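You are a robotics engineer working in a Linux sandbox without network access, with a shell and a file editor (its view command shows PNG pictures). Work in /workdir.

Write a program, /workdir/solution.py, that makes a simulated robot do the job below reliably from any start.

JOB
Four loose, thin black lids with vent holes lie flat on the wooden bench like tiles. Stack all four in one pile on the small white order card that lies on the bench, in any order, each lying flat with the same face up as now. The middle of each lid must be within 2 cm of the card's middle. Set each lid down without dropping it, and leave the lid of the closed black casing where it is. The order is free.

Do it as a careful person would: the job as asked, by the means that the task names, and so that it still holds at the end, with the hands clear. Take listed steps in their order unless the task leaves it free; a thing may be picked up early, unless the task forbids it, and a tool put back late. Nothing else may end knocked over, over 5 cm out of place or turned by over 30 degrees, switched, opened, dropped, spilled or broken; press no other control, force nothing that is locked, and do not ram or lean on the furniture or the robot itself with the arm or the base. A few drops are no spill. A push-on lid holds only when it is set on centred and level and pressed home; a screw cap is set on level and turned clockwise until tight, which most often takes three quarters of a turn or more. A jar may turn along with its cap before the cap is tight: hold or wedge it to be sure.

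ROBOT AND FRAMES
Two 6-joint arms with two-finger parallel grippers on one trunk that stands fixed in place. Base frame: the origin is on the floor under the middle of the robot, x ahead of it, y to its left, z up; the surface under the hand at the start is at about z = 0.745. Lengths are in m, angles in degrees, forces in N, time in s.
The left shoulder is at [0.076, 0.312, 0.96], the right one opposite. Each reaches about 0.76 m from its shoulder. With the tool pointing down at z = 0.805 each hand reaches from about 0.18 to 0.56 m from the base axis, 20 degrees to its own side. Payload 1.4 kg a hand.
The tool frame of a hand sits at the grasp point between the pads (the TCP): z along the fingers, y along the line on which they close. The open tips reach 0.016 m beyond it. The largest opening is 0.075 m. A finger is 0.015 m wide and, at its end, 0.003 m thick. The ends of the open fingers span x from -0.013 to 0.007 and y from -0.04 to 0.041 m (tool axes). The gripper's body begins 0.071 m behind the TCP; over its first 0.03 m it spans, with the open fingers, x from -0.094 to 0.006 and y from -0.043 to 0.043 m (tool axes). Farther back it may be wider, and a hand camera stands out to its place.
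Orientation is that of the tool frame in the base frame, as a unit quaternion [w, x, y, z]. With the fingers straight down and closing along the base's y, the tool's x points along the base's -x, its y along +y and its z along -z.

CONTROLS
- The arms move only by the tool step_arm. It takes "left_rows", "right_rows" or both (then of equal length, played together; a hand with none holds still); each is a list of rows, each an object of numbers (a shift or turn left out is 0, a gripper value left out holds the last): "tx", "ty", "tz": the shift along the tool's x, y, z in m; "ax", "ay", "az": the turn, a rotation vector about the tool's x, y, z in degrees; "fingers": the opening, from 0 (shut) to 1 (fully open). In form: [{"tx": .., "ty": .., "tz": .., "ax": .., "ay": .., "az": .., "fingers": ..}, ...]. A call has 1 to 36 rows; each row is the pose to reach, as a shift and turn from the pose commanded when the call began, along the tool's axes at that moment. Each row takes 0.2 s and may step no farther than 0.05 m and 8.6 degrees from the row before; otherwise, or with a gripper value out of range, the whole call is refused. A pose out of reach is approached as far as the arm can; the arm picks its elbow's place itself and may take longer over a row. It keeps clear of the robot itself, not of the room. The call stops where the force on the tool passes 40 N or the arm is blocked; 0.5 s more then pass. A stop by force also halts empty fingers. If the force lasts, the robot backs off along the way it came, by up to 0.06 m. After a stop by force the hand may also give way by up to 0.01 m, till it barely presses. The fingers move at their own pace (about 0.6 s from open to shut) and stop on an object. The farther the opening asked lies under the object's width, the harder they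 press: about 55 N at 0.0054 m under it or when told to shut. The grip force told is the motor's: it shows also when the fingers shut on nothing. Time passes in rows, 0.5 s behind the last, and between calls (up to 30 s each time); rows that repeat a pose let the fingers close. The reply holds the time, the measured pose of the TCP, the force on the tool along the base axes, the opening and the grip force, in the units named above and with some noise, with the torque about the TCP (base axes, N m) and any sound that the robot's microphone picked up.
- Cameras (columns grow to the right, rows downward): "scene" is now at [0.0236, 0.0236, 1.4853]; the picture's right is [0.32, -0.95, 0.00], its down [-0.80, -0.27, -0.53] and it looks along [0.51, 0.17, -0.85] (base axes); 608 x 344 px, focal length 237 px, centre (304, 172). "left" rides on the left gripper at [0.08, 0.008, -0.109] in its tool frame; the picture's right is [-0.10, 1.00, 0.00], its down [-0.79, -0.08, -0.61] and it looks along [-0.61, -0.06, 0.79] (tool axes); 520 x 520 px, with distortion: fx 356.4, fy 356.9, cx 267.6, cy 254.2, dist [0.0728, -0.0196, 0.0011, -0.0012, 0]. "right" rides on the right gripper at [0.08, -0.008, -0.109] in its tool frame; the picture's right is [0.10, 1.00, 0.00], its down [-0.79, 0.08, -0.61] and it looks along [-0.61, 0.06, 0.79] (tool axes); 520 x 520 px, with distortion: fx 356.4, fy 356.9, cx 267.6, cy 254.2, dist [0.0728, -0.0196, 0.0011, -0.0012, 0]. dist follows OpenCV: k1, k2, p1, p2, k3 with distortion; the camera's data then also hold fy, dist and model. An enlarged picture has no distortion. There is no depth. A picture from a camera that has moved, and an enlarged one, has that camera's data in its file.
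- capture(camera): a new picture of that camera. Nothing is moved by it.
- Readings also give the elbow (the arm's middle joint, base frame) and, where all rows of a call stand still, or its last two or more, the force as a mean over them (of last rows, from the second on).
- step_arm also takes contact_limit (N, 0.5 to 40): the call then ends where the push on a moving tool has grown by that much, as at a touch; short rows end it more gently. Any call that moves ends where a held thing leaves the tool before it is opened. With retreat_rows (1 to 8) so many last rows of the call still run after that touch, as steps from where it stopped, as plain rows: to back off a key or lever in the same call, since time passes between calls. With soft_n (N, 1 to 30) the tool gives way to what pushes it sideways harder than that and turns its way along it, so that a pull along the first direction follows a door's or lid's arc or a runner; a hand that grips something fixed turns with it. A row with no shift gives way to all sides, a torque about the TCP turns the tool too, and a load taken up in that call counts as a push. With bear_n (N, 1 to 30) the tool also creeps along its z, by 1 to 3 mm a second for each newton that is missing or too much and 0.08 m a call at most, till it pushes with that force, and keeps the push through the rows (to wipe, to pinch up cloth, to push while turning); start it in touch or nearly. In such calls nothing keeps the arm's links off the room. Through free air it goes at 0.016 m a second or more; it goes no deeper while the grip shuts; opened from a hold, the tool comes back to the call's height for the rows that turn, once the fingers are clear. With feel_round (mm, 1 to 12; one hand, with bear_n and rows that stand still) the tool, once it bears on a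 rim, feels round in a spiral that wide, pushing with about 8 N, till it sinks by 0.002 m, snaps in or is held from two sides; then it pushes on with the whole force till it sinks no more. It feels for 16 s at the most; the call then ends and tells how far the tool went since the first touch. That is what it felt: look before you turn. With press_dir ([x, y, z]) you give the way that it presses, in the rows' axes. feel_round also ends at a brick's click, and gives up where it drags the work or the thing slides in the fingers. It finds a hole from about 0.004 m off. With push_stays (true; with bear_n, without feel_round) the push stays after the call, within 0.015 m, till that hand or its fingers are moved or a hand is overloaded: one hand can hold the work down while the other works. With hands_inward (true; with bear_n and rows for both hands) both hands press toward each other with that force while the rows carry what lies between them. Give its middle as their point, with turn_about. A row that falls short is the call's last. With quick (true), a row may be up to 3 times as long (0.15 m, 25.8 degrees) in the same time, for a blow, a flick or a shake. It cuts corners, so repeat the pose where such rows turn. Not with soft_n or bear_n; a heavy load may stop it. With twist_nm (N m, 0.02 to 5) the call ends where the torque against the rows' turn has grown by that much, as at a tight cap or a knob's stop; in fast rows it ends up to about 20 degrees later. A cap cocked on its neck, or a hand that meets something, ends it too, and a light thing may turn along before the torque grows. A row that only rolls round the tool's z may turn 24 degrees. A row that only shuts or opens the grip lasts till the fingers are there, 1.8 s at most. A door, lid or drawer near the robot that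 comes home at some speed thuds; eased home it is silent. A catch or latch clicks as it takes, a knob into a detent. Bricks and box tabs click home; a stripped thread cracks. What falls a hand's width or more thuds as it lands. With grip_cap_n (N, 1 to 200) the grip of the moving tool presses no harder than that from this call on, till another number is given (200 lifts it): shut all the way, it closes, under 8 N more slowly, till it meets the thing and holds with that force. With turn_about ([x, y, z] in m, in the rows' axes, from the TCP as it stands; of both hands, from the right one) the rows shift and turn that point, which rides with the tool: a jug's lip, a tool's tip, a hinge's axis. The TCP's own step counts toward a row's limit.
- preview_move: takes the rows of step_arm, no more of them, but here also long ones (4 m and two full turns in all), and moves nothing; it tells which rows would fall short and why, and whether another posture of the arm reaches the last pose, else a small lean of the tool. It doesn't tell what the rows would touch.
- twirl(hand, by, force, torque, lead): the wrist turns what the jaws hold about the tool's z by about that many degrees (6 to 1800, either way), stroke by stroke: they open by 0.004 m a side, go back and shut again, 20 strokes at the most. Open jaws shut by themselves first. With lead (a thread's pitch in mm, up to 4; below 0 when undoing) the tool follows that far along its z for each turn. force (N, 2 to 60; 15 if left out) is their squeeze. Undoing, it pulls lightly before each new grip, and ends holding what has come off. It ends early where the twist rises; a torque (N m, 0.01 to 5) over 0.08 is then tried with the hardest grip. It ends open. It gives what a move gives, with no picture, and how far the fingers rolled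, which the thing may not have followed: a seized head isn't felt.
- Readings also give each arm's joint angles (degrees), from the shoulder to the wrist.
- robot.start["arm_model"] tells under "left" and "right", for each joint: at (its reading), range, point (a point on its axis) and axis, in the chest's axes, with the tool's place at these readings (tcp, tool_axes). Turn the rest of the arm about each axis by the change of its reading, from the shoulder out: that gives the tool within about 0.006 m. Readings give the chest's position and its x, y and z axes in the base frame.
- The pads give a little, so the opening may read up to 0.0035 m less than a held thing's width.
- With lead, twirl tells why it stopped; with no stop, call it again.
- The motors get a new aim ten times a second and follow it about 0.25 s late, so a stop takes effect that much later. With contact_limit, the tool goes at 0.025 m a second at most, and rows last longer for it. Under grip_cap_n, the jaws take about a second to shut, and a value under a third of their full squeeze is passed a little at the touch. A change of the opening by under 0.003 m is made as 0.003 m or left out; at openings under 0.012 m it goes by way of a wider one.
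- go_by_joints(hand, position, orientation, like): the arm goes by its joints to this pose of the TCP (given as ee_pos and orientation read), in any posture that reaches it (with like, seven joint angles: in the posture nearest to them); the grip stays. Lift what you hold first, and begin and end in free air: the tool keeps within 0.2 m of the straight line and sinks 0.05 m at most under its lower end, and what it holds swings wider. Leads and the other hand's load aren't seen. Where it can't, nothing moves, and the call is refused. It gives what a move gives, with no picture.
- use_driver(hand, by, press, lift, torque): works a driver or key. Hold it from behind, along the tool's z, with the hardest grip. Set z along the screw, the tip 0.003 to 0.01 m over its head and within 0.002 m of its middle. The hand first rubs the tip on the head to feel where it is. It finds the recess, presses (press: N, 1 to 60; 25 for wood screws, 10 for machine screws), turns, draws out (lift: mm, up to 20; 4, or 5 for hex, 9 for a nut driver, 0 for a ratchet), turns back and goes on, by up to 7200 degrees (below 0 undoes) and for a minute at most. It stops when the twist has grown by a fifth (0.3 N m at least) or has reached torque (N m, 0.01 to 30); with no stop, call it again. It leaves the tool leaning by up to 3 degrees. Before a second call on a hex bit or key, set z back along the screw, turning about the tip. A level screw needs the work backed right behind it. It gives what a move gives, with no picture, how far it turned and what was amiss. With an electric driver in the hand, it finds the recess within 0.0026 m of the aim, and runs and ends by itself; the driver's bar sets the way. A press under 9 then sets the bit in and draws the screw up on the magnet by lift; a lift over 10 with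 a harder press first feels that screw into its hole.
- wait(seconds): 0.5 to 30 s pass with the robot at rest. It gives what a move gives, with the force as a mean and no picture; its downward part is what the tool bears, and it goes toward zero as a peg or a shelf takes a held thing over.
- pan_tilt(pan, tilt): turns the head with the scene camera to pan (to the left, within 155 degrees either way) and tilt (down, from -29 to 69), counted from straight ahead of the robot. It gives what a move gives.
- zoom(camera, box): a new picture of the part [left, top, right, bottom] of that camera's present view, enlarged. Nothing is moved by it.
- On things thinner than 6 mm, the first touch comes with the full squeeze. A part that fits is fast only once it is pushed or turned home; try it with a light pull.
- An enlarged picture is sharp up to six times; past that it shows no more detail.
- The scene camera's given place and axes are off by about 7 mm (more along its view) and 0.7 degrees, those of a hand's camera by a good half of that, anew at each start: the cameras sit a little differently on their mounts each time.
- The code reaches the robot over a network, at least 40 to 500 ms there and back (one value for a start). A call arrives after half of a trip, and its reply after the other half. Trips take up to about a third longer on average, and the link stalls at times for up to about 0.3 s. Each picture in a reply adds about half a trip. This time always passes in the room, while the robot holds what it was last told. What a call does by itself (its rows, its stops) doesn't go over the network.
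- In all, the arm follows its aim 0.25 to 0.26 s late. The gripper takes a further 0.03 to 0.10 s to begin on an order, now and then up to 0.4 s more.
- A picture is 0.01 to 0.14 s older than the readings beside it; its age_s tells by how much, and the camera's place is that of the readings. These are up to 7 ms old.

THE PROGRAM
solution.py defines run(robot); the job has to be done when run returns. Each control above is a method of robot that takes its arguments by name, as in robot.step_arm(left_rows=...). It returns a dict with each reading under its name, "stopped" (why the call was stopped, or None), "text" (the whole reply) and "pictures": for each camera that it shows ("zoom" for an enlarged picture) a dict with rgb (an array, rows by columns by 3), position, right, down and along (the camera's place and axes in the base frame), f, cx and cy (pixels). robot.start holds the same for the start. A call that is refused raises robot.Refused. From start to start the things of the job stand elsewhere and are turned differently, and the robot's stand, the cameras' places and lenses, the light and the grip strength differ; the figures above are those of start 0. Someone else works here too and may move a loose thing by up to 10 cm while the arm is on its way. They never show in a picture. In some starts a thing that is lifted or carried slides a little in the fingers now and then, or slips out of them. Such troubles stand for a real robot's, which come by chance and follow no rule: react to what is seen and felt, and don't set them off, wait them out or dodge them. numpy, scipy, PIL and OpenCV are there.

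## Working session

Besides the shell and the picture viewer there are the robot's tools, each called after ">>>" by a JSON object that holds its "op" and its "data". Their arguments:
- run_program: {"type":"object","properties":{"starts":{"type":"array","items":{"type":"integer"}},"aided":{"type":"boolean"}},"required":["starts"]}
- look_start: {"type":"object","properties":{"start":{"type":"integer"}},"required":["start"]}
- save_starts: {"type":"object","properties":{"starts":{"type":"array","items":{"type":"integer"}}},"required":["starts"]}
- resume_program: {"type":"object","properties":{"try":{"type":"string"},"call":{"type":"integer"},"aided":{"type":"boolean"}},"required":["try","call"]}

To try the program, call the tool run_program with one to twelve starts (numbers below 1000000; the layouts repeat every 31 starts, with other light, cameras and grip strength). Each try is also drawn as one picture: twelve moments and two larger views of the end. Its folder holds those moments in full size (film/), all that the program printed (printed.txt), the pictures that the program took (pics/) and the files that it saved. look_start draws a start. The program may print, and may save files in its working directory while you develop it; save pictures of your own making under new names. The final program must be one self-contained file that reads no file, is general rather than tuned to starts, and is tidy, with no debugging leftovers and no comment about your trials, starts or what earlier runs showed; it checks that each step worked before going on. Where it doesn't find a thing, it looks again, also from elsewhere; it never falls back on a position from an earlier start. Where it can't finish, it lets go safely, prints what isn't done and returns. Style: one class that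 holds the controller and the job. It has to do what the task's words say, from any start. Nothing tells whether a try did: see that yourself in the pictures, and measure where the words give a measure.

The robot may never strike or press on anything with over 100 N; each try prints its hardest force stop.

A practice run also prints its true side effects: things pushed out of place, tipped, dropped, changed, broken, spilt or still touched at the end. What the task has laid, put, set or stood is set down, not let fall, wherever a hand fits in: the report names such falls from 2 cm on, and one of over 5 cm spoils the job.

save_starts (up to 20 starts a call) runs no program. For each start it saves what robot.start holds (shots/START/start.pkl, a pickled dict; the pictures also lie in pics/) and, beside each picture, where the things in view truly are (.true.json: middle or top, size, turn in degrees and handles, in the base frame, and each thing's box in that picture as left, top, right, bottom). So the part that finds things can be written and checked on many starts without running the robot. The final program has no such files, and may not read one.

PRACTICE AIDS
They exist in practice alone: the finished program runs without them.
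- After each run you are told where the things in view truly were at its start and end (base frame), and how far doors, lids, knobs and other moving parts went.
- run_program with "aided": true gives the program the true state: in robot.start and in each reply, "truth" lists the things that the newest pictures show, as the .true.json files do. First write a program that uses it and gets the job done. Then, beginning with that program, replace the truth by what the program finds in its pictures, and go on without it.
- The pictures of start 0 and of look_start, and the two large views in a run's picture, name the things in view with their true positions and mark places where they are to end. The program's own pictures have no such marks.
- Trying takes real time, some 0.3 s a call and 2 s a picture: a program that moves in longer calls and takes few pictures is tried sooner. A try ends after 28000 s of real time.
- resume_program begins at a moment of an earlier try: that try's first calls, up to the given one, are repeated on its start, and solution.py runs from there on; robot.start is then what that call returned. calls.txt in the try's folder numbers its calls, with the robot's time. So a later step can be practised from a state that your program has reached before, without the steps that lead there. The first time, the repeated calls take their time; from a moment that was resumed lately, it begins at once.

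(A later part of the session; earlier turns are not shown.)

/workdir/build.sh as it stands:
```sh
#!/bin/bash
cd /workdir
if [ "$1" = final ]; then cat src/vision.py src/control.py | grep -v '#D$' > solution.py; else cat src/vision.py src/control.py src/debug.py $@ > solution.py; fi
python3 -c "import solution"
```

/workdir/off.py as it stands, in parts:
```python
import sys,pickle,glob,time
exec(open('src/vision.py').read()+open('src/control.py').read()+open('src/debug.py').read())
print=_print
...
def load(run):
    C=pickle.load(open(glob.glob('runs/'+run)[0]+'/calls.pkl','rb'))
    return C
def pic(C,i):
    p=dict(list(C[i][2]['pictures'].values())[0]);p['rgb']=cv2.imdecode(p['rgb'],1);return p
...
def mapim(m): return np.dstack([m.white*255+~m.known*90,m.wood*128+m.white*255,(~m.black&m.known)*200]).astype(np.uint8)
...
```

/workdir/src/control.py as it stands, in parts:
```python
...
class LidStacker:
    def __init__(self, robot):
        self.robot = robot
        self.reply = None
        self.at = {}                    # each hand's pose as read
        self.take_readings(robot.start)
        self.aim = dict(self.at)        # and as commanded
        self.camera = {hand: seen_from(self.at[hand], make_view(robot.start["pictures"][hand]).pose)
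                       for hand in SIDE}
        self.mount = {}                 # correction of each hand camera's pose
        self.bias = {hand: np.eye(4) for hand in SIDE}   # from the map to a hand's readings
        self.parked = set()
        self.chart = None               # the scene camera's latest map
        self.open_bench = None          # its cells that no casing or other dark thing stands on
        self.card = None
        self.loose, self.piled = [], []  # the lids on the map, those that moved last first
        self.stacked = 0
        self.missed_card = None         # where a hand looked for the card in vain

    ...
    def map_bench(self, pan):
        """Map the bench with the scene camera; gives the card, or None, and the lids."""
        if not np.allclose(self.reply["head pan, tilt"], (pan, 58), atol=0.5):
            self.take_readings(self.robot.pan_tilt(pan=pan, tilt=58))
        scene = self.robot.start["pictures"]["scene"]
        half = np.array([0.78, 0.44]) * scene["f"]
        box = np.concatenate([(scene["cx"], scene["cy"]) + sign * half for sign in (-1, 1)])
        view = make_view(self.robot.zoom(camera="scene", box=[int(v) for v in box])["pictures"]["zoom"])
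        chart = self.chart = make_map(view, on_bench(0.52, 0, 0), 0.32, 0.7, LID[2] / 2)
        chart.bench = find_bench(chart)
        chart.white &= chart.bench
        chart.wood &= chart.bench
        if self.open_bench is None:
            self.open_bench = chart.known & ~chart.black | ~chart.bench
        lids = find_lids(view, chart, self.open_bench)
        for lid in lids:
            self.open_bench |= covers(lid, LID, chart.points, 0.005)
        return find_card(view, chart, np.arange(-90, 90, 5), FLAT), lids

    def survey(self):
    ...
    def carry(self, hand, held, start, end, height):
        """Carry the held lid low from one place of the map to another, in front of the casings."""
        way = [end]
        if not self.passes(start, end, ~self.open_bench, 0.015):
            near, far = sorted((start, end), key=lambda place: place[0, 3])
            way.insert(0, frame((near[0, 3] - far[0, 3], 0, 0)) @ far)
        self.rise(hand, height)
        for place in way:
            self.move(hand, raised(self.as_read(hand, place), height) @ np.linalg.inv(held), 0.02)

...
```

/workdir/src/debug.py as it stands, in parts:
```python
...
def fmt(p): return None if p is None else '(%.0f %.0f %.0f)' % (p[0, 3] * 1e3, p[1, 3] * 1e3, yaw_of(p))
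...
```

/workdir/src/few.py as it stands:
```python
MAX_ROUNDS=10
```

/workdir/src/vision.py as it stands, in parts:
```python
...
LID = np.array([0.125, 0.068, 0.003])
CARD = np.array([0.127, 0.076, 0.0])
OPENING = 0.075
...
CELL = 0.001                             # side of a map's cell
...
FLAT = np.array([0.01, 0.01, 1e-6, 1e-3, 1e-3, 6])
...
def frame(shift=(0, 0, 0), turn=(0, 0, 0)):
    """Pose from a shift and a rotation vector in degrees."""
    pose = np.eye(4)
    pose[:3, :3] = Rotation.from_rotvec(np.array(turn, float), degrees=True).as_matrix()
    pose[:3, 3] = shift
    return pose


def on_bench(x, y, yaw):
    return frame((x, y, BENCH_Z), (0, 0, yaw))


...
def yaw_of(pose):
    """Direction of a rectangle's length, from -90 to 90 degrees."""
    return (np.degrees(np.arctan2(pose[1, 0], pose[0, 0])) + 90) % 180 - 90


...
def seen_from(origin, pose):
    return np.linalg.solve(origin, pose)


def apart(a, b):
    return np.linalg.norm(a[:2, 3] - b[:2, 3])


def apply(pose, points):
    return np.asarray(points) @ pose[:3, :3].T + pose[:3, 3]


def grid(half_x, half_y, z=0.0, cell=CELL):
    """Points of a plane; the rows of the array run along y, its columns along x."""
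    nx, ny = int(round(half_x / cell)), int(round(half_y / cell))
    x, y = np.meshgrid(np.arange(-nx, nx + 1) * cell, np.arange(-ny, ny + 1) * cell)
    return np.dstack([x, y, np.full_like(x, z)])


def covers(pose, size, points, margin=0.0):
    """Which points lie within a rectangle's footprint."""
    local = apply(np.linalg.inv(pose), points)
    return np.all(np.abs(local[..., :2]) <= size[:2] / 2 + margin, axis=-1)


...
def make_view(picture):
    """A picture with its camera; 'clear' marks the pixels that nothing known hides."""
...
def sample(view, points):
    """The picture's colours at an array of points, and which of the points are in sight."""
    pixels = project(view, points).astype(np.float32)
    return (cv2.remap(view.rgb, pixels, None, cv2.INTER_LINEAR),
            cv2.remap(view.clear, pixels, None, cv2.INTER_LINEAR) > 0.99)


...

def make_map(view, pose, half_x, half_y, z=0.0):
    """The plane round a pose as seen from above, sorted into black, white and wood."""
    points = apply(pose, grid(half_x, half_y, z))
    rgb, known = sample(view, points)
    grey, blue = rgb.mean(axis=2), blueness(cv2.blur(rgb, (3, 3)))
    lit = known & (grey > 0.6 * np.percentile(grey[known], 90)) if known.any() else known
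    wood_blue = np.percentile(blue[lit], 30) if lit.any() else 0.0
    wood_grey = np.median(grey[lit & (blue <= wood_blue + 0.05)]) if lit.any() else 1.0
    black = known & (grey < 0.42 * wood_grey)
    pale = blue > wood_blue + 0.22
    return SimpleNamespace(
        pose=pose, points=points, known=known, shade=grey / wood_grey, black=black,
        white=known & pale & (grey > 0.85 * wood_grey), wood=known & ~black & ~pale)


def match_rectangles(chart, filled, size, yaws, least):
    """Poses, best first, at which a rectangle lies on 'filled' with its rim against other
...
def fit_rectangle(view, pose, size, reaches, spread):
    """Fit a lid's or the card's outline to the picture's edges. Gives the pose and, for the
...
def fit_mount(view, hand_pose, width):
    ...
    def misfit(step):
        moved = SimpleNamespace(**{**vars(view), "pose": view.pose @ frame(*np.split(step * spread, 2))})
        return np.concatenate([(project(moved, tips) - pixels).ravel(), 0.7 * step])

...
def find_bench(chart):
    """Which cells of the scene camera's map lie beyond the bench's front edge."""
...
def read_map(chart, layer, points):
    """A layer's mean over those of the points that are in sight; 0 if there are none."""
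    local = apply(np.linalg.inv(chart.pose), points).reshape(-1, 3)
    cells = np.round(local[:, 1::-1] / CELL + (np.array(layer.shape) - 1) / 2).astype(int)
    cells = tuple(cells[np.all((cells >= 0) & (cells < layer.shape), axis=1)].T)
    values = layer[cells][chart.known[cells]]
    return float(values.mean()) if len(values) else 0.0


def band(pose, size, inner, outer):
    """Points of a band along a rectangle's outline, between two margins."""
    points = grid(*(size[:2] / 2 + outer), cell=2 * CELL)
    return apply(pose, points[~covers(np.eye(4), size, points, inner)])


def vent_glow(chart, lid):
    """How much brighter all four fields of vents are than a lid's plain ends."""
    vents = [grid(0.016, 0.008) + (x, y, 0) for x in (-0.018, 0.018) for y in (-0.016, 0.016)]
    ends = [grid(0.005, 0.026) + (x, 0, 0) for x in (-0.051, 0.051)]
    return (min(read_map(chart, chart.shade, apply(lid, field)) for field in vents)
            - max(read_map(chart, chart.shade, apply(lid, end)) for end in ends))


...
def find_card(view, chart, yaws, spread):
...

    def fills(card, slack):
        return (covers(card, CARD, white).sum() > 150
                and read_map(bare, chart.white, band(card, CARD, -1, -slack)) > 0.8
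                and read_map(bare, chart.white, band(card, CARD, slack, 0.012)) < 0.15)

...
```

View /workdir/pics/a.png

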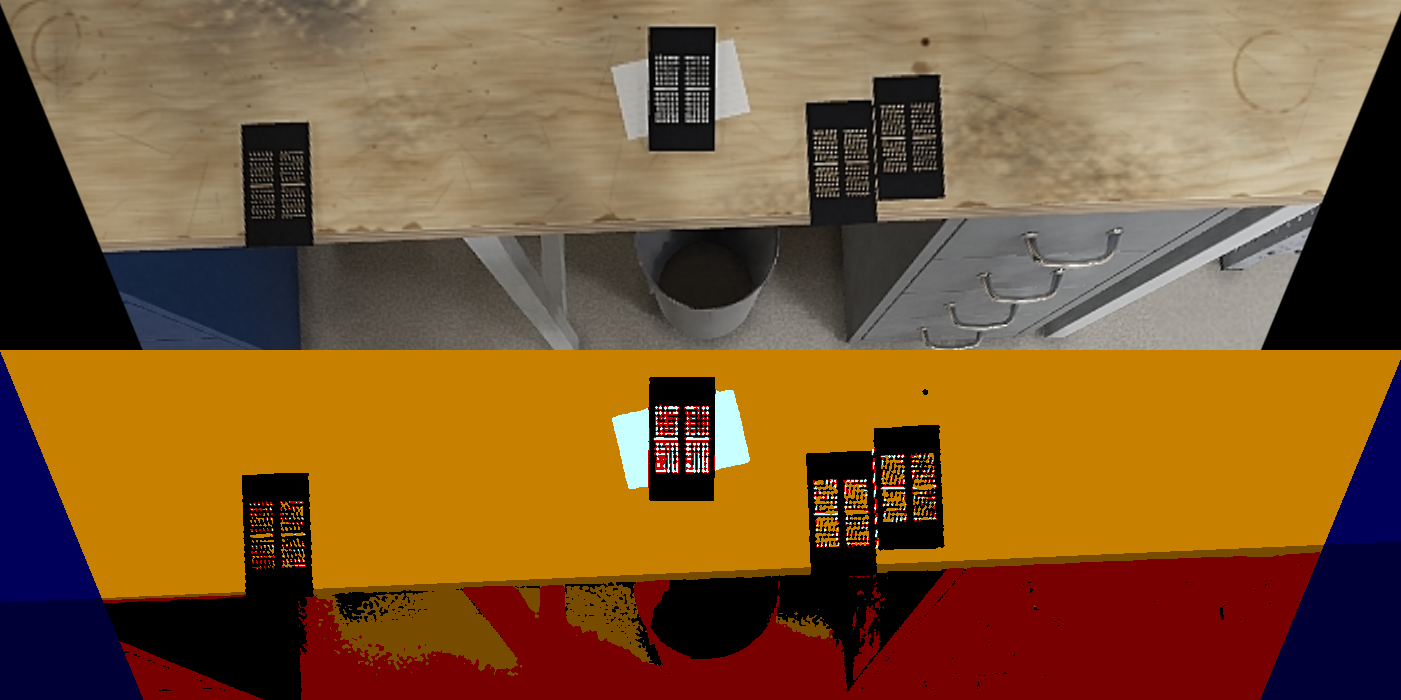

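```bash
cd /workdir && cp -r src src_v1 && python3 - <<'E'
import re
s=open('src/vision.py').read()
s=s.replace('''    black = known & (grey < 0.42 * wood_grey)
    pale = blue > wood_blue + 0.22
    return SimpleNamespace(
        pose=pose, points=points, known=known, shade=grey / wood_grey, black=black,
        white=known & pale & (grey > 0.85 * wood_grey), wood=known & ~black & ~pale)
''','''    black = known & morph(known & (grey < 0.42 * wood_grey), cv2.MORPH_CLOSE, 11)   # vents filled
    pale = blue > wood_blue + 0.22
    return SimpleNamespace(
        pose=pose, eye=seen_from(pose, view.pose)[:3, 3], points=points, known=known,
        shade=grey / wood_grey, black=black, wood=known & ~black & ~pale,
        white=known & ~black & pale & (grey > 0.85 * wood_grey))
''')
s=s.replace('''def make_map(view''','''def morph(mask, operation, cells):
    return cv2.morphologyEx(mask.astype(np.uint8), operation, np.ones((cells, cells))) > 0


def altered(record, **changes):
    return SimpleNamespace(**{**vars(record), **changes})


def make_map(view''')
s=s.replace('''SimpleNamespace(**{**vars(view), "pose": view.pose @ frame(*np.split(step * spread, 2))})''','''altered(view, pose=view.pose @ frame(*np.split(step * spread, 2)))''')
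s=s.replace('''    local = apply(np.linalg.inv(chart.pose), points).reshape(-1, 3)
''','''    rays = apply(np.linalg.inv(chart.pose), points).reshape(-1, 3) - chart.eye
    local = chart.eye - rays * chart.eye[2] / rays[:, 2:]
''')
a=s.index('def vent_glow');b=s.index('    def fills')
s=s[:a]+'''def glowing_vents(chart, lid):
    """How many of a lid's four fields of vents are brighter than its plain ends."""
    vents = [grid(0.016, 0.008) + (x, y, 0) for x in (-0.018, 0.018) for y in (-0.016, 0.016)]
    ends = [grid(0.005, 0.026) + (x, 0, 0) for x in (-0.051, 0.051)]
    plain = max(read_map(chart, chart.shade, apply(lid, end)) for end in ends)
    return sum(read_map(chart, chart.shade, apply(lid, field)) > plain + 0.06 for field in vents)


def find_lids(view, chart, card, once_free):
    """The lids on the scene camera's map. The bench shows through their vents, unlike those of
    the casings; where no casing stood and on the card, another lid may lie under the vents."""
    on_top = altered(chart, known=chart.known & chart.bench)
    lids, unclaimed = [], chart.black & chart.bench
    for _, lid in match_rectangles(on_top, chart.black, LID, np.arange(-90, 90, 4), 0.42):
        body = apply(lid, grid(*(LID[:2] / 2 - 0.003), cell=2 * CELL))
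        if (read_map(chart, chart.bench, body) < 0.5 or read_map(chart, chart.black, body) < 0.9
                or read_map(chart, unclaimed, body) < 0.06):
            continue
        lid, sides = fit_rectangle(view, lid, LID, (0.006, 0.005), FLAT)
        on_card = card is not None and apart(lid, card) < 0.06
        needed = 0 if on_card else 1 if read_map(chart, once_free, body) > 0.9 else 4
        if sides.sum() > 1.2 and glowing_vents(chart, lid) >= needed:
            lids.append(on_bench(*lid[:2, 3], yaw_of(lid)))
            unclaimed &= ~covers(lid, LID, chart.points, 0.004)
    return lids


def find_card(view, chart, yaws, spread):
    """The card on a map, where lids may cover most of it, or None."""
    bare = altered(chart, known=(chart.white | chart.wood) & ~morph(chart.black, cv2.MORPH_DILATE, 5))
    white = chart.points[chart.white & bare.known]

'''+s[b:]
open('src/vision.py','w').write(s)
E
cat > t4.py <<'E'
exec(open('off.py').read())
import json
def glow(m,lid):
    vents = [grid(0.016, 0.008) + (x, y, 0) for x in (-0.018, 0.018) for y in (-0.016, 0.016)]
    ends = [grid(0.005, 0.026) + (x, 0, 0) for x in (-0.051, 0.051)]
    return np.array([read_map(m,m.shade,apply(lid,f)) for f in vents])-max(read_map(m,m.shade,apply(lid,e)) for e in ends)
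def log(*a): pass
def one(name,p,T):
    v=make_view(p);t0=time.time()
    m=make_map(v,on_bench(.52,0,0),.32,.7,0.0015)
    m.bench=find_bench(m);m.white&=m.bench;m.wood&=m.bench
    c=find_card(v,m,np.arange(-90,90,5),FLAT)
    lids=find_lids(v,m,c,np.zeros_like(m.black))
    def err(p,n): return min((p[:2,3]-t['centre'][:2] for t in T if n in t['name']),key=np.linalg.norm).round(3)*1e3
    print(name,'edge',m.points[700,np.argmax(m.bench[700]),0].round(3),'card',None if c is None else err(c,'card'),len(lids),*[f"{err(l,'vented')} {glow(m,l).min():.2f}" for l in lids],round(time.time()-t0,1),
     'other glow %.3f'%max([glow(m,p).min() for s,p in match_rectangles(m,m.black,LID,np.arange(-90,90,5),.42) if np.linalg.norm(err(p,'vented'))>90 and read_map(m,m.black,band(p,LID,-1,-.003))>.9]+[0]))
if __name__=='__main__':
  for f in sorted(glob.glob('runs/00[45]_*/log.pkl')):
    L=pickle.load(open(f,'rb'))
    r=[r for t,r,_,_ in L if t=='wide'][0]
    one(f[5:16],r['pictures']['zoom'],r['truth'])
  for f in sorted(glob.glob('runs/*/calls.pkl')):
    run=f.split('/')[1];C=load(run);s=int(run.split('start')[1])%31
    if s>=20: continue
    i=[k for k,c in enumerate(C) if c[0]=='zoom'][0]
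    one(run,pic(C,i),json.load(open(f'shots/{s}/pics/000_scene.true.json'))['things'])
E
python3 t4.py
python3 - <<'E'
import json,numpy as np
for s in range(20):
    T=json.load(open(f'/workdir/shots/{s}/pics/000_scene.true.json'))['things']
    L=[t for t in T if 'vented' in t['name'] or 'card' in t['name']]
    O=[t for t in T if t not in L and 'centre' in t]
    d=sorted((round(float(np.linalg.norm(np.array(l['centre'][:2])-o['centre'][:2])),3),l['name'][:8],o['name'],o.get('size')) for l in L for o in O)
    print(s,d[:2])
E
```

```text
004_start0/ edge 0.319 card [ 2. -7.] 3 [ 4. -4.] 0.23 [  5. -15.] 0.26 [ 3. -9.] 0.31 1.5 other glow 0.000
005_start15 edge 0.316 card [ 7. -5.] 3 [ 8. -5.] 0.29 [ 8. -5.] 0.22 [ 8. -5.] 0.28 1.3 other glow 0.004
005_start16 edge 0.393 card [24. -2.] 4 [ 26. -11.] 0.26 [24.  1.] 0.31 [25. -7.] 0.26 [26.  3.] 0.18 1.5 other glow 0.001
005_start17 edge 0.299 card [-2. 11.] 4 [ 1. 12.] 0.18 [-2. 11.] 0.25 [ 0. 11.] 0.28 [-3. 14.] 0.22 1.4 other glow 0.009
005_start8/ edge 0.328 card [ -6. -14.] 4 [ -8. -11.] 0.19 [-13.  -9.] 0.15 [ -1. -16.] 0.19 [ -3. -14.] 0.23 1.3 other glow 0.002
006_start0 edge 0.319 card [ 2. -7.] 3 [ 3. -5.] 0.21 [  4. -15.] 0.26 [ 3. -9.] 0.32 1.4 other glow 0.000
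007_start4 edge 0.333 card [-8.  3.] 4 [-9.  2.] 0.24 [-7.  3.] 0.23 [-6.  3.] 0.22 [-8.  2.] 0.26 1.4 other glow 0.004
008_start16 edge 0.393 card [24. -2.] 4 [ 26. -11.] 0.25 [26.  3.] 0.21 [24.  1.] 0.31 [25. -7.] 0.27 1.5 other glow 0.031
008_start3 edge 0.387 card [8. 3.] 3 [ 8. -5.] 0.29 [ 9. -2.] 0.27 [13.  8.] 0.29 1.2 other glow 0.027
008_start4 edge 0.333 card [-8.  3.] 4 [-9.  2.] 0.21 [-7.  3.] 0.22 [-8.  2.] 0.25 [-5.  3.] 0.22 1.5 other glow 0.004
008_start8 edge 0.328 card [ -6. -14.] 4 [ -8. -11.] 0.18 [-12.  -9.] 0.14 [ -1. -16.] 0.22 [ -4. -14.] 0.25 1.4 other glow 0.003
0 []
1 [(0.233, 'vented l', 'prepared casing', [0.069, 0.127, 0.046]), (0.305, 'vented l', 'top tool cabinet drawer', None)]
2 [(0.224, 'job card', 'small casing', [0.069, 0.127, 0.046]), (0.238, 'vented l', 'small casing', [0.069, 0.127, 0.046])]
3 [(0.298, 'vented l', 'rough large casing', [0.187, 0.165, 0.08]), (0.309, 'vented l', 'rough large casing', [0.187, 0.165, 0.08])]
4 [(0.171, 'vented l', 'small casing', [0.069, 0.127, 0.046]), (0.211, 'job card', 'small casing', [0.069, 0.127, 0.046])]
5 [(0.206, 'vented l', 'prepared casing', [0.069, 0.127, 0.046]), (0.246, 'vented l', 'top tool cabinet drawer', None)]
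6 [(0.178, 'vented l', 'prepared casing', [0.069, 0.127, 0.046]), (0.254, 'vented l', 'prepared casing', [0.069, 0.127, 0.046])]
7 []
8 [(0.349, 'vented l', 'prepared casing', [0.069, 0.127, 0.046]), (0.392, 'vented l', 'first brass insert of the left prepared casing', None)]
9 [(0.257, 'vented l', 'rough large casing', [0.187, 0.165, 0.08]), (0.272, 'vented l', 'prepared casing', [0.069, 0.127, 0.046])]
10 []
11 [(0.205, 'vented l', 'small casing', [0.069, 0.127, 0.046]), (0.214, 'vented l', 'small casing', [0.069, 0.127, 0.046])]
12 [(0.159, 'vented l', 'small casing', [0.069, 0.127, 0.046]), (0.185, 'vented l', 'prepared casing', [0.069, 0.127, 0.046])]
13 [(0.239, 'vented l', 'small casing', [0.069, 0.127, 0.046]), (0.255, 'job card', 'small casing', [0.069, 0.127, 0.046])]
14 [(0.281, 'vented l', 'sanding block', [0.11, 0.062, 0.03]), (0.283, 'vented l', 'top tool cabinet drawer', None)]
15 [(0.27, 'vented l', 'rough large casing', [0.187, 0.165, 0.08]), (0.315, 'vented l', 'rough large casing', [0.187, 0.165, 0.08])]
16 [(0.236, 'vented l', 'prepared casing', [0.069, 0.127, 0.046]), (0.267, 'vented l', 'top tool cabinet drawer', None)]
17 [(0.27, 'vented l', 'rough large casing', [0.187, 0.165, 0.08]), (0.291, 'vented l', 'small casing', [0.069, 0.127, 0.046])]
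18 []
19 [(0.163, 'vented l', 'prepared casing', [0.069, 0.127, 0.046]), (0.196, 'vented l', 'small casing', [0.069, 0.127, 0.046])]
```

```bash
cd /workdir && cat > t7.py <<'E'
__name__='x'
exec(open('t4.py').read())
ims=[]
for r in sys.argv[1:]:
    r,i=r.split(':');i=int(i)
    C=load(r)
    v=make_view(pic(C,i));m=make_map(v,on_bench(.52,0,0),.32,.7,.0015);m.bench=find_bench(m);m.white&=m.bench
    for s,lid in match_rectangles(altered(m,known=m.known&m.bench),m.black,LID,np.arange(-90,90,4),.42):
        if lid[0,3]<.68 and lid[0,3]>.3:
            body=apply(lid, grid(*(LID[:2] / 2 - 0.003), cell=2 * CELL))
            l2,sides=fit_rectangle(v, lid, LID, (0.006, 0.005), FLAT)
            print(r,round(s,2),fmt(lid),'bench %.2f body %.2f'%(read_map(m,m.bench,body),read_map(m,m.black,body)),glow(m,l2),fmt(l2),sides)
    rgb,_=sample(v,m.points)
    ims+=[np.hstack([np.rot90(rgb[...,::-1].astype(np.uint8))[:,::-1],np.rot90((mapim(m)*(.6+.4*m.bench[...,None])).astype(np.uint8))[:,::-1]])]
cv2.imwrite('pics/a.png',cv2.resize(np.vstack(ims),None,fx=.6,fy=.6,interpolation=cv2.INTER_AREA))
E
python3 t7.py 006_start0:4 008_start3:4
```

```text
006_start0 0.86 (534 274 2) bench 1.00 body 1.00 [0.33 0.21 0.29 0.22] (533 274 1) [1. 1. 1. 1.]
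006_start0 0.84 (394 -258 2) bench 1.00 body 0.93 [0.35 0.39 0.26 0.38] (393 -258 1) [1.   0.68 1.   1.  ]
006_start0 0.78 (502 184 2) bench 1.00 body 0.88 [0.36 0.33 0.46 0.27] (500 184 1) [1. 1. 1. 1.]
006_start0 0.7 (374 -80 2) bench 0.93 body 0.98 [0.33 0.34 0.4  0.32] (372 -79 1) [0.94 1.   1.   1.  ]
006_start0 0.55 (654 -290 -86) bench 1.00 body 1.00 [-0.06 -0.05 -0.07 -0.04] (655 -291 -85) [1.   0.   1.   0.03]
006_start0 0.54 (674 316 -86) bench 1.00 body 1.00 [-0.07 -0.11 -0.07 -0.09] (675 317 -85) [0. 1. 1. 0.]
006_start0 0.52 (678 170 6) bench 1.00 body 0.99 [ 0.03  0.02  0.02 -0.  ] (679 167 8) [1.   0.   0.69 0.32]
006_start0 0.48 (660 -360 -86) bench 1.00 body 1.00 [-0.01  0.01 -0.01  0.01] (661 -358 -85) [0.   0.39 1.   0.  ]
006_start0 0.46 (664 96 86) bench 1.00 body 1.00 [-0.04 -0.03  0.15  0.18] (667 99 86) [0.65 0.   0.   0.51]
006_start0 0.45 (656 138 -78) bench 1.00 body 0.99 [-0.03 -0.02  0.18  0.15] (655 137 -79) [0.84 0.   0.68 0.03]
006_start0 0.44 (664 468 -90) bench 1.00 body 1.00 [ 0.04 -0.04  0.03 -0.03] (665 469 -90) [0.03 0.39 1.   0.  ]
006_start0 0.44 (656 -310 -86) bench 1.00 body 1.00 [-0.    0.01 -0.01  0.01] (656 -306 -85) [0.19 0.   1.   0.03]
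006_start0 0.43 (658 -332 -86) bench 1.00 body 1.00 [-0.01  0.01 -0.    0.01] (658 -332 -85) [0. 0. 1. 0.]
006_start0 0.42 (678 530 2) bench 1.00 body 0.82 [-0.55 -0.43 -0.62 -0.66] (679 530 0) [0.   1.   0.   0.63]
006_start0 0.42 (506 244 -90) bench 1.00 body 0.80 [-0.34 -0.09  0.23  0.21] (505 244 -88) [1.   0.97 0.56 0.  ]
008_start3 0.86 (426 -340 -6) bench 1.00 body 0.99 [0.32 0.33 0.3  0.29] (426 -339 -7) [1.   0.97 1.   1.  ]
008_start3 0.85 (474 -212 -6) bench 1.00 body 0.97 [0.27 0.34 0.4  0.34] (473 -212 -7) [1. 1. 1. 1.]
008_start3 0.78 (654 214 -6) bench 1.00 body 0.97 [0.32 0.29 0.32 0.3 ] (654 215 -7) [1. 1. 1. 1.]
008_start3 0.75 (556 152 -6) bench 1.00 body 0.89 [0.37 0.37 0.34 0.3 ] (556 152 -7) [1. 1. 1. 1.]
008_start3 0.56 (676 -370 86) bench 1.00 body 1.00 [-0.04 -0.05 -0.04 -0.06] (677 -369 86) [0.   1.   0.05 1.  ]
008_start3 0.49 (402 -336 -6) bench 0.96 body 0.82 [-0.69 -0.66 -0.48 -0.49] (402 -336 -7) [0.   0.   0.83 0.83]
008_start3 0.48 (672 -436 86) bench 1.00 body 1.00 [ 0.   -0.    0.   -0.01] (672 -436 86) [0.39 0.   0.   1.  ]
008_start3 0.44 (674 -396 86) bench 1.00 body 1.00 [ 0.01 -0.01  0.01 -0.01] (675 -396 86) [0. 0. 0. 1.]
```

View /workdir/pics/a.png

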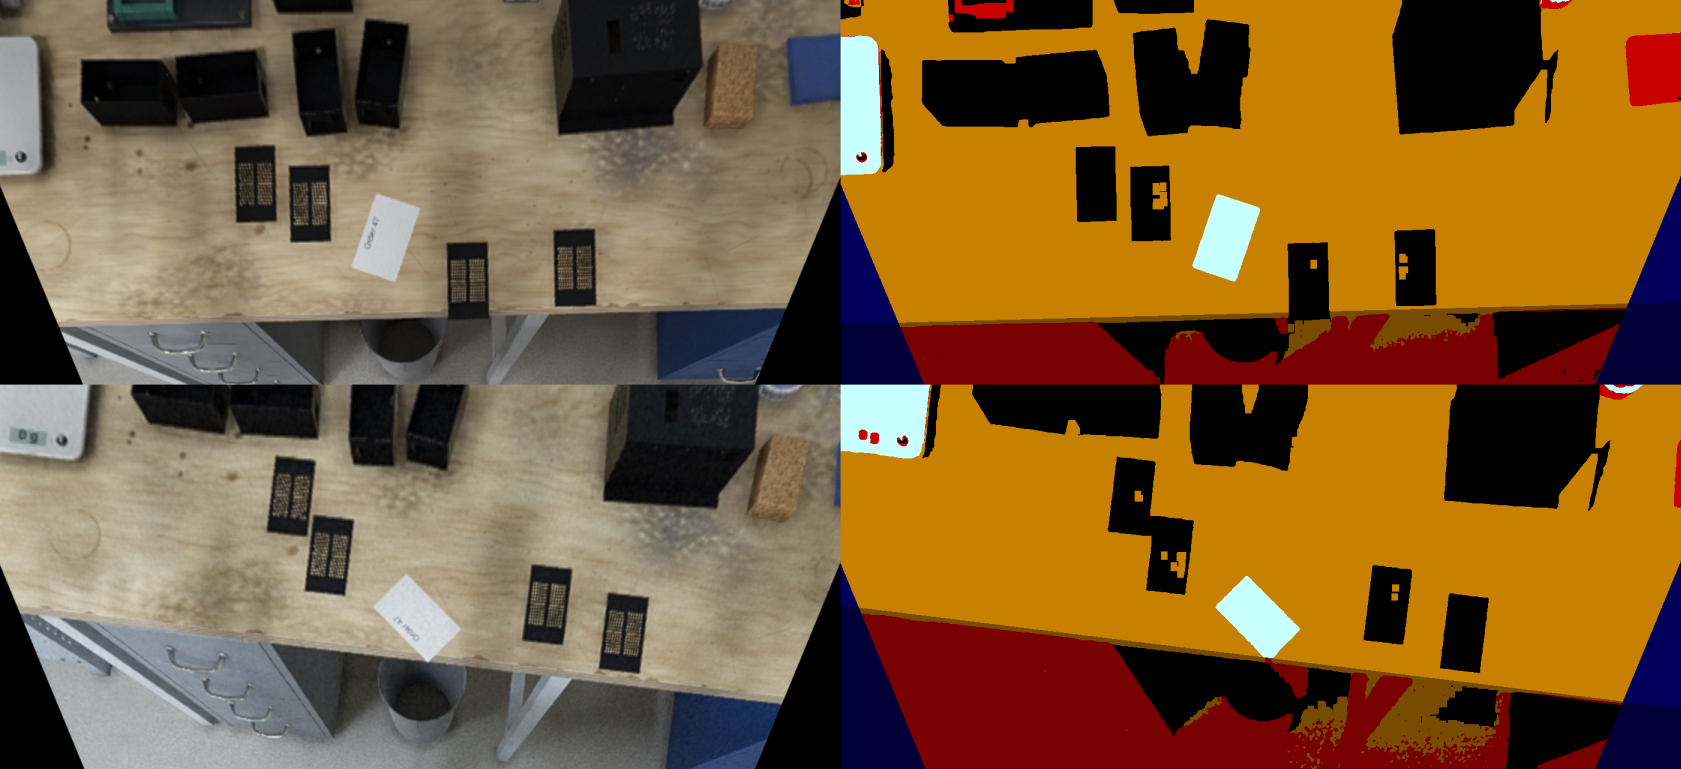

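```bash
cd /workdir && python3 - <<'E'
s=open('src/vision.py').read()
s=s.replace('''        if (read_map(chart, chart.bench, body) < 0.5 or read_map(chart, chart.black, body) < 0.9
                or read_map(chart, unclaimed, body) < 0.06):
''','''        if (read_map(chart, chart.bench, body) < 0.5 or read_map(chart, unclaimed, body) < 0.06
                or read_map(on_top, chart.black, body[~covers(lid, VENTS, body)]) < 0.85):
''')
s=s.replace('''CARD = np''','''VENTS = np.array([0.074, 0.06, 0.0])     # the part of a lid that has holes
CARD = np''',1)
open('src/vision.py','w').write(s)
s=open('src/control.py').read()
s=s.replace('''        if self.open_bench is None:
            self.open_bench = chart.known & ~chart.black | ~chart.bench
        lids = find_lids(view, chart, self.open_bench)
        for lid in lids:
            self.open_bench |= covers(lid, LID, chart.points, 0.005)
        return find_card(view, chart, np.arange(-90, 90, 5), FLAT), lids
''','''        card = find_card(view, chart, np.arange(-90, 90, 5), FLAT)
        lids = find_lids(view, chart, self.card if card is None else card, chart.known & self.once_free)
        chart.casings = chart.black & chart.bench
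        for lid in lids:
            chart.casings &= ~covers(lid, LID, chart.points, 0.005)
        chart.casings = morph(chart.casings, cv2.MORPH_OPEN, 15)
        self.once_free |= chart.known & ~chart.casings
        return card, lids
''')
s=s.replace('''        self.open_bench = None          # its cells that no casing or other dark thing stands on
''','''        self.once_free = False          # its cells that have been seen without a casing on them
''')
s=s.replace('~self.open_bench','self.chart.casings')
open('src/control.py','w').write(s)
E
grep -n open_bench src/*.py; python3 t4.py; echo "MAX_ROUNDS=12" > src/few.py; bash build.sh src/few.py
```

```text
004_start0/ edge 0.319 card [ 2. -7.] 4 [ 4. -4.] 0.23 [  5. -15.] 0.26 [ 4. -5.] 0.29 [ 3. -9.] 0.31 1.4 other glow 0.000
005_start15 edge 0.316 card [ 7. -5.] 4 [ 8. -5.] 0.29 [ 8. -5.] 0.22 [ 8. -5.] 0.28 [ 8. -5.] 0.35 1.3 other glow 0.004
005_start16 edge 0.393 card [24. -2.] 4 [ 26. -11.] 0.26 [24.  1.] 0.31 [25. -7.] 0.26 [26.  3.] 0.18 1.3 other glow 0.001
005_start17 edge 0.299 card [-2. 11.] 4 [ 1. 12.] 0.18 [-2. 11.] 0.25 [ 0. 11.] 0.28 [-3. 14.] 0.22 1.4 other glow 0.009
005_start8/ edge 0.328 card [ -6. -14.] 4 [ -8. -11.] 0.19 [-13.  -9.] 0.15 [ -1. -16.] 0.19 [ -3. -14.] 0.23 1.3 other glow 0.002
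006_start0 edge 0.319 card [ 2. -7.] 4 [ 3. -5.] 0.21 [  4. -15.] 0.26 [ 3. -5.] 0.27 [ 3. -9.] 0.32 1.3 other glow 0.000
007_start4 edge 0.333 card [-8.  3.] 4 [-9.  2.] 0.24 [-7.  3.] 0.23 [-6.  3.] 0.22 [-8.  2.] 0.26 1.3 other glow 0.004
008_start16 edge 0.393 card [24. -2.] 4 [ 26. -11.] 0.25 [26.  3.] 0.21 [24.  1.] 0.31 [25. -7.] 0.27 1.4 other glow 0.031
008_start3 edge 0.387 card [8. 3.] 4 [ 8. -5.] 0.29 [ 9. -2.] 0.27 [13.  8.] 0.29 [11.  7.] 0.30 1.3 other glow 0.027
008_start4 edge 0.333 card [-8.  3.] 4 [-9.  2.] 0.21 [-7.  3.] 0.22 [-8.  2.] 0.25 [-5.  3.] 0.22 1.3 other glow 0.004
008_start8 edge 0.328 card [ -6. -14.] 4 [ -8. -11.] 0.18 [-12.  -9.] 0.14 [ -1. -16.] 0.22 [ -4. -14.] 0.25 1.2 other glow 0.003
```

>>> {"op": "run_program", "data": {"starts": [1,2,5,6,7,9,10,11,12,13]}}

```text
start 1: the program ran to its end; ended at 238 s after 161 calls; force stops 0; side effects: none; picture: runs/009_start1/film.png
truly, at the start (base frame, m): vented lid middle [0.444, 0.189, 0.747], turned -90.0 degrees; job card middle [0.443, 0.003, 0.745], turned 0.0 degrees; vented lid middle [0.425, 0.082, 0.747], turned -90.0 degrees; vented lid middle [0.38, -0.113, 0.747], turned -90.0 degrees; vented lid middle [0.374, -0.215, 0.747], turned -90.0 degrees; prepared casing middle [0.651, 0.437, 0.768], turned -2.0 degrees; first brass insert of the left prepared casing middle [0.674, 0.476, 0.76], slid to 0.0 (shut 0.0, open 0.005); parts scale middle [0.647, 0.677, 0.754], turned -90.0 degrees; prepared casing middle [0.655, 0.287, 0.768], turned 3.0 degrees; top tool cabinet drawer middle [0.462, 0.493, 0.525], slid to 0.0 (shut 0.0, open 0.335)
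truly, at the end (base frame, m): vented lid middle [0.446, -0.004, 0.754], turned -127.0 degrees; job card middle [0.443, 0.003, 0.745], turned 0.0 degrees; vented lid middle [0.442, 0.001, 0.747], turned -126.0 degrees; vented lid middle [0.443, 0.005, 0.75], turned -127.0 degrees; vented lid middle [0.444, 0.004, 0.757], turned -126.0 degrees; parts scale tare button middle [0.561, 0.622, 0.764], slid to -0.0 (shut 0.0, open 0.002)
truly, parts that move: first brass insert of the left prepared casing slides from 0 (shut) to 5 (open) mm: 0 at the start, 0 to 0 on the way, 0 at the end; top tool cabinet drawer slides from 0 (shut) to 335 (open) mm: 0 at the start, 0 to 0 on the way, 0 at the end; parts scale tare button slides from 0 (shut) to 2 (open) mm: -0 at the start, -0 to -0 on the way, -0 at the end; press power switch turns from -12 (shut) to 12 (open) degrees: -12 at the start, -12 to -12 on the way, -12 at the end
All four lids are stacked on the card.

start 2: the program ran to its end; ended at 208 s after 149 calls; force stops 0; side effects: none; picture: runs/009_start2/film.png
truly, at the start (base frame, m): vented lid middle [0.388, 0.278, 0.747], turned -89.0 degrees; job card middle [0.449, -0.005, 0.745], turned -98.0 degrees; vented lid middle [0.422, 0.097, 0.747], turned -89.0 degrees; vented lid middle [0.36, -0.223, 0.747], turned -89.0 degrees; vented lid middle [0.369, -0.314, 0.747], turned -89.0 degrees; small casing middle [0.656, 0.142, 0.768], turned -85.0 degrees; rough large casing middle [0.677, -0.328, 0.785], turned 94.0 degrees; small casing middle [0.668, 0.042, 0.768], turned -98.0 degrees; prepared casing middle [0.653, 0.297, 0.768], turned 4.0 degrees
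truly, at the end (base frame, m): vented lid middle [0.452, -0.006, 0.754], turned -91.0 degrees; job card middle [0.449, -0.003, 0.745], turned -98.0 degrees; vented lid middle [0.449, -0.006, 0.747], turned -91.0 degrees; vented lid middle [0.45, 0.0, 0.75], turned -91.0 degrees; vented lid middle [0.449, -0.003, 0.757], turned -91.0 degrees; parts scale tare button middle [0.55, 0.63, 0.764], slid to -0.0 (shut 0.0, open 0.002)
truly, parts that move: parts scale tare button slides from 0 (shut) to 2 (open) mm: -0 at the start, -0 to -0 on the way, -0 at the end; top tool cabinet drawer slides from 0 (shut) to 335 (open) mm: 0 at the start, 0 to 0 on the way, 0 at the end; press power switch turns from -12 (shut) to 12 (open) degrees: -12 at the start, -12 to -12 on the way, -12 at the end; first brass insert of the right prepared casing slides from 0 (shut) to 5 (open) mm: 0 at the start, 0 to 0 on the way, 0 at the end; second tool cabinet drawer slides from 0 (shut) to 335 (open) mm: 0 at the start, 0 to 0 on the way, 0 at the end
All four lids are stacked on the card.

start 5: the program ran to its end; ended at 219 s after 151 calls; force stops 0; side effects: none; picture: runs/009_start5/film.png
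truly, at the start (base frame, m): vented lid middle [0.51, 0.271, 0.747], turned -85.0 degrees; job card middle [0.442, 0.028, 0.745], turned 125.0 degrees; vented lid middle [0.412, 0.154, 0.747], turned -85.0 degrees; vented lid middle [0.454, -0.193, 0.747], turned -85.0 degrees; vented lid middle [0.531, -0.365, 0.747], turned -85.0 degrees; prepared casing middle [0.69, 0.478, 0.768], turned 3.0 degrees; parts scale middle [0.664, 0.717, 0.754], turned -85.0 degrees; top tool cabinet drawer middle [0.497, 0.517, 0.525], slid to 0.0 (shut 0.0, open 0.335); prepared casing middle [0.708, 0.329, 0.768], turned 8.0 degrees
truly, at the end (base frame, m): vented lid middle [0.443, 0.033, 0.754], turned -90.0 degrees; job card middle [0.443, 0.028, 0.745], turned 125.0 degrees; vented lid middle [0.444, 0.024, 0.747], turned -91.0 degrees; vented lid middle [0.443, 0.032, 0.75], turned -90.0 degrees; vented lid middle [0.443, 0.029, 0.757], turned -90.0 degrees
truly, parts that move: top tool cabinet drawer slides from 0 (shut) to 335 (open) mm: 0 at the start, 0 to 0 on the way, 0 at the end; parts scale tare button slides from 0 (shut) to 2 (open) mm: -0 at the start, -0 to -0 on the way, -0 at the end; press power switch turns from -12 (shut) to 12 (open) degrees: -12 at the start, -12 to -12 on the way, -12 at the end
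All four lids are stacked on the card.

start 6: the program ran to its end; ended at 226 s after 189 calls; force stops 0; side effects: none; picture: runs/009_start6/film.png
truly, at the start (base frame, m): vented lid middle [0.473, 0.336, 0.747], turned -86.0 degrees; job card middle [0.424, 0.092, 0.745], turned 178.0 degrees; vented lid middle [0.438, 0.214, 0.747], turned -86.0 degrees; vented lid middle [0.369, -0.134, 0.747], turned -86.0 degrees; vented lid middle [0.413, -0.32, 0.747], turned -86.0 degrees; prepared casing middle [0.628, 0.537, 0.768], turned 2.0 degrees; rough large casing middle [0.695, -0.236, 0.785], turned 97.0 degrees; prepared casing middle [0.643, 0.388, 0.768], turned 7.0 degrees
truly, at the end (base frame, m): vented lid middle [0.422, 0.092, 0.754], turned -58.0 degrees; job card middle [0.424, 0.092, 0.745], turned 178.0 degrees; vented lid middle [0.423, 0.093, 0.747], turned -58.0 degrees; vented lid middle [0.423, 0.091, 0.75], turned -58.0 degrees; vented lid middle [0.425, 0.094, 0.757], turned -59.0 degrees
truly, parts that move: top tool cabinet drawer slides from 0 (shut) to 335 (open) mm: 0 at the start, 0 to 0 on the way, 0 at the end; press power switch turns from -12 (shut) to 12 (open) degrees: -12 at the start, -12 to -12 on the way, -12 at the end
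Trouble: the card is not where the scene camera saw it.
All four lids are stacked on the card.

start 7: the program ran to its end; ended at 181 s after 149 calls; force stops 0; side effects: none; picture: runs/009_start7/film.png
truly, at the start (base frame, m): vented lid middle [0.515, 0.289, 0.747], turned -90.0 degrees; job card middle [0.416, 0.03, 0.745], turned 158.0 degrees; vented lid middle [0.526, 0.176, 0.747], turned -90.0 degrees; vented lid middle [0.427, -0.179, 0.747], turned -90.0 degrees; vented lid middle [0.411, -0.282, 0.747], turned -90.0 degrees
truly, at the end (base frame, m): vented lid middle [0.417, 0.029, 0.754], turned -84.0 degrees; job card middle [0.416, 0.03, 0.745], turned 158.0 degrees; vented lid middle [0.422, 0.024, 0.747], turned -84.0 degrees; vented lid middle [0.416, 0.033, 0.75], turned -84.0 degrees; vented lid middle [0.415, 0.03, 0.757], turned -84.0 degrees
truly, parts that move: top tool cabinet drawer slides from 0 (shut) to 335 (open) mm: 0 at the start, 0 to 0 on the way, 0 at the end; parts scale tare button slides from 0 (shut) to 2 (open) mm: -0 at the start, -0 to -0 on the way, -0 at the end; press power switch turns from -12 (shut) to 12 (open) degrees: -12 at the start, -12 to -12 on the way, -12 at the end; second tool cabinet drawer slides from 0 (shut) to 335 (open) mm: 0 at the start, 0 to 0 on the way, 0 at the end
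All four lids are stacked on the card.

start 9: the program ran to its end; ended at 185 s after 148 calls; force stops 0; side effects: none; picture: runs/009_start9/film.png
truly, at the start (base frame, m): vented lid middle [0.572, 0.247, 0.747], turned -90.0 degrees; job card middle [0.447, 0.014, 0.745], turned -18.0 degrees; vented lid middle [0.427, 0.132, 0.747], turned -90.0 degrees; vented lid middle [0.437, -0.171, 0.747], turned -90.0 degrees; vented lid middle [0.498, -0.353, 0.747], turned -90.0 degrees; prepared casing middle [0.731, 0.468, 0.768], turned -2.0 degrees; rough large casing middle [0.751, -0.308, 0.785], turned 93.0 degrees
truly, at the end (base frame, m): vented lid middle [0.447, 0.016, 0.754], turned -69.0 degrees; job card middle [0.447, 0.014, 0.745], turned -18.0 degrees; vented lid middle [0.446, 0.016, 0.747], turned -69.0 degrees; vented lid middle [0.449, 0.016, 0.75], turned -69.0 degrees; vented lid middle [0.449, 0.015, 0.757], turned -69.0 degrees
truly, parts that move: top tool cabinet drawer slides from 0 (shut) to 335 (open) mm: 0 at the start, 0 to 0 on the way, 0 at the end; parts scale tare button slides from 0 (shut) to 2 (open) mm: -0 at the start, -0 to -0 on the way, -0 at the end; press power switch turns from -12 (shut) to 12 (open) degrees: -12 at the start, -12 to -12 on the way, -12 at the end
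All four lids are stacked on the card.

start 10: the program ran to its end; ended at 453 s after 280 calls; force stops 0; side effects: none; picture: runs/009_start10/film.png
truly, at the start (base frame, m): vented lid middle [0.582, 0.211, 0.747], turned -91.0 degrees; job card middle [0.435, 0.022, 0.745], turned 170.0 degrees; vented lid middle [0.511, 0.109, 0.747], turned -91.0 degrees; vented lid middle [0.431, -0.187, 0.747], turned -91.0 degrees; vented lid middle [0.456, -0.35, 0.747], turned -91.0 degrees
truly, at the end (base frame, m): vented lid middle [0.439, 0.014, 0.754], turned -134.0 degrees; job card middle [0.435, 0.022, 0.745], turned 170.0 degrees; vented lid middle [0.436, 0.022, 0.747], turned -135.0 degrees; vented lid middle [0.435, 0.021, 0.75], turned -133.0 degrees; vented lid middle [0.433, 0.02, 0.757], turned -134.0 degrees
truly, parts that move: parts scale tare button slides from 0 (shut) to 2 (open) mm: -0 at the start, -0 to -0 on the way, -0 at the end; top tool cabinet drawer slides from 0 (shut) to 335 (open) mm: 0 at the start, 0 to 0 on the way, 0 at the end; press power switch turns from -12 (shut) to 12 (open) degrees: -12 at the start, -12 to -12 on the way, -12 at the end
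Trouble: the card is not where the scene camera saw it.
Trouble: a lid is not where the scene camera saw it.
Trouble: a lid is not where the scene camera saw it.
Trouble: a lid is not where the scene camera saw it.
All four lids are stacked on the card.

start 11: the program ran to its end; ended at 192 s after 154 calls; force stops 0; side effects: none; picture: runs/009_start11/film.png
truly, at the start (base frame, m): vented lid middle [0.461, 0.234, 0.747], turned -94.0 degrees; job card middle [0.354, 0.026, 0.745], turned 81.0 degrees; vented lid middle [0.48, 0.092, 0.747], turned -94.0 degrees; vented lid middle [0.393, -0.16, 0.747], turned -94.0 degrees; vented lid middle [0.352, -0.308, 0.747], turned -94.0 degrees; small casing middle [0.681, 0.13, 0.768], turned -90.0 degrees; prepared casing middle [0.692, 0.284, 0.768], turned -1.0 degrees; small casing middle [0.684, 0.029, 0.768], turned -103.0 degrees; rough large casing middle [0.66, -0.341, 0.785], turned 89.0 degrees
truly, at the end (base frame, m): vented lid middle [0.354, 0.026, 0.754], turned -88.0 degrees; job card middle [0.354, 0.026, 0.745], turned 81.0 degrees; vented lid middle [0.359, 0.02, 0.747], turned -89.0 degrees; vented lid middle [0.355, 0.025, 0.75], turned -89.0 degrees; vented lid middle [0.354, 0.026, 0.757], turned -88.0 degrees
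truly, parts that move: parts scale tare button slides from 0 (shut) to 2 (open) mm: -0 at the start, -0 to -0 on the way, -0 at the end; first brass insert of the left prepared casing slides from 0 (shut) to 5 (open) mm: 0 at the start, 0 to 0 on the way, 0 at the end; top tool cabinet drawer slides from 0 (shut) to 335 (open) mm: 0 at the start, 0 to 0 on the way, 0 at the end; press power switch turns from -12 (shut) to 12 (open) degrees: -12 at the start, -12 to -12 on the way, -12 at the end
All four lids are stacked on the card.

start 12: the program ran to its end; ended at 475 s after 300 calls; force stops 1, the hardest at 41 N; side effects: none; picture: runs/009_start12/film.png
truly, at the start (base frame, m): vented lid middle [0.532, 0.323, 0.747], turned -90.0 degrees; job card middle [0.411, 0.022, 0.745], turned -5.0 degrees; vented lid middle [0.547, 0.106, 0.747], turned -90.0 degrees; vented lid middle [0.403, -0.166, 0.747], turned -90.0 degrees; vented lid middle [0.501, -0.411, 0.747], turned -90.0 degrees; small casing middle [0.706, 0.109, 0.768], turned -86.0 degrees; prepared casing middle [0.707, 0.264, 0.768], turned 3.0 degrees; small casing middle [0.715, 0.009, 0.768], turned -99.0 degrees; rough large casing middle [0.714, -0.361, 0.785], turned 93.0 degrees
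truly, at the end (base frame, m): vented lid middle [0.482, -0.126, 0.747], turned -130.0 degrees; job card middle [0.411, 0.022, 0.745], turned -4.0 degrees; vented lid middle [0.411, 0.018, 0.747], turned -130.0 degrees; vented lid middle [0.435, 0.037, 0.75], turned -122.0 degrees; vented lid middle [0.538, 0.099, 0.747], turned -130.0 degrees; small casing middle [0.715, 0.009, 0.768], turned -99.0 degrees; small casing middle [0.706, 0.109, 0.768], turned -86.0 degrees; rough large casing middle [0.714, -0.361, 0.785], turned 93.0 degrees; rubber stamp middle [0.858, -0.217, 0.784], turned -90.0 degrees
truly, parts that move: parts scale tare button slides from 0 (shut) to 2 (open) mm: -0 at the start, -0 to -0 on the way, -0 at the end; top tool cabinet drawer slides from 0 (shut) to 335 (open) mm: 0 at the start, 0 to 0 on the way, 0 at the end; press power switch turns from -12 (shut) to 12 (open) degrees: -12 at the start, -12 to -12 on the way, -12 at the end; second tool cabinet drawer slides from 0 (shut) to 335 (open) mm: 0 at the start, 0 to 0 on the way, 0 at the end
Trouble: the card is not where the scene camera saw it.
Trouble: the left hand stopped: stopped in row 5 (left hand): the force on the tool passed its limit at 41 N (the readings are from after the stop); the commanded pose is now the measured one.
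Trouble: a lid is not where the scene camera saw it.
Trouble: a lid is not where the scene camera saw it.
Not done: only 1 of the four lids are known to be stacked on the card.

start 13: the program ran to its end; ended at 216 s after 183 calls; force stops 0; side effects: none; picture: runs/009_start13/film.png
truly, at the start (base frame, m): vented lid middle [0.525, 0.255, 0.747], turned -91.0 degrees; job card middle [0.458, 0.015, 0.745], turned -89.0 degrees; vented lid middle [0.515, 0.181, 0.747], turned -91.0 degrees; vented lid middle [0.425, -0.198, 0.747], turned -91.0 degrees; vented lid middle [0.385, -0.386, 0.747], turned -91.0 degrees; rough large casing middle [0.704, -0.325, 0.785], turned 92.0 degrees; small casing middle [0.711, 0.045, 0.768], turned -100.0 degrees
truly, at the end (base frame, m): vented lid middle [0.459, 0.014, 0.757], turned -90.0 degrees; job card middle [0.458, 0.015, 0.745], turned -89.0 degrees; vented lid middle [0.457, 0.016, 0.754], turned -90.0 degrees; vented lid middle [0.457, 0.015, 0.747], turned -90.0 degrees; vented lid middle [0.459, 0.015, 0.75], turned -89.0 degrees
truly, parts that move: top tool cabinet drawer slides from 0 (shut) to 335 (open) mm: 0 at the start, 0 to 0 on the way, 0 at the end; parts scale tare button slides from 0 (shut) to 2 (open) mm: -0 at the start, -0 to -0 on the way, -0 at the end; press power switch turns from -12 (shut) to 12 (open) degrees: -12 at the start, -12 to -12 on the way, -12 at the end
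All four lids are stacked on the card.
```

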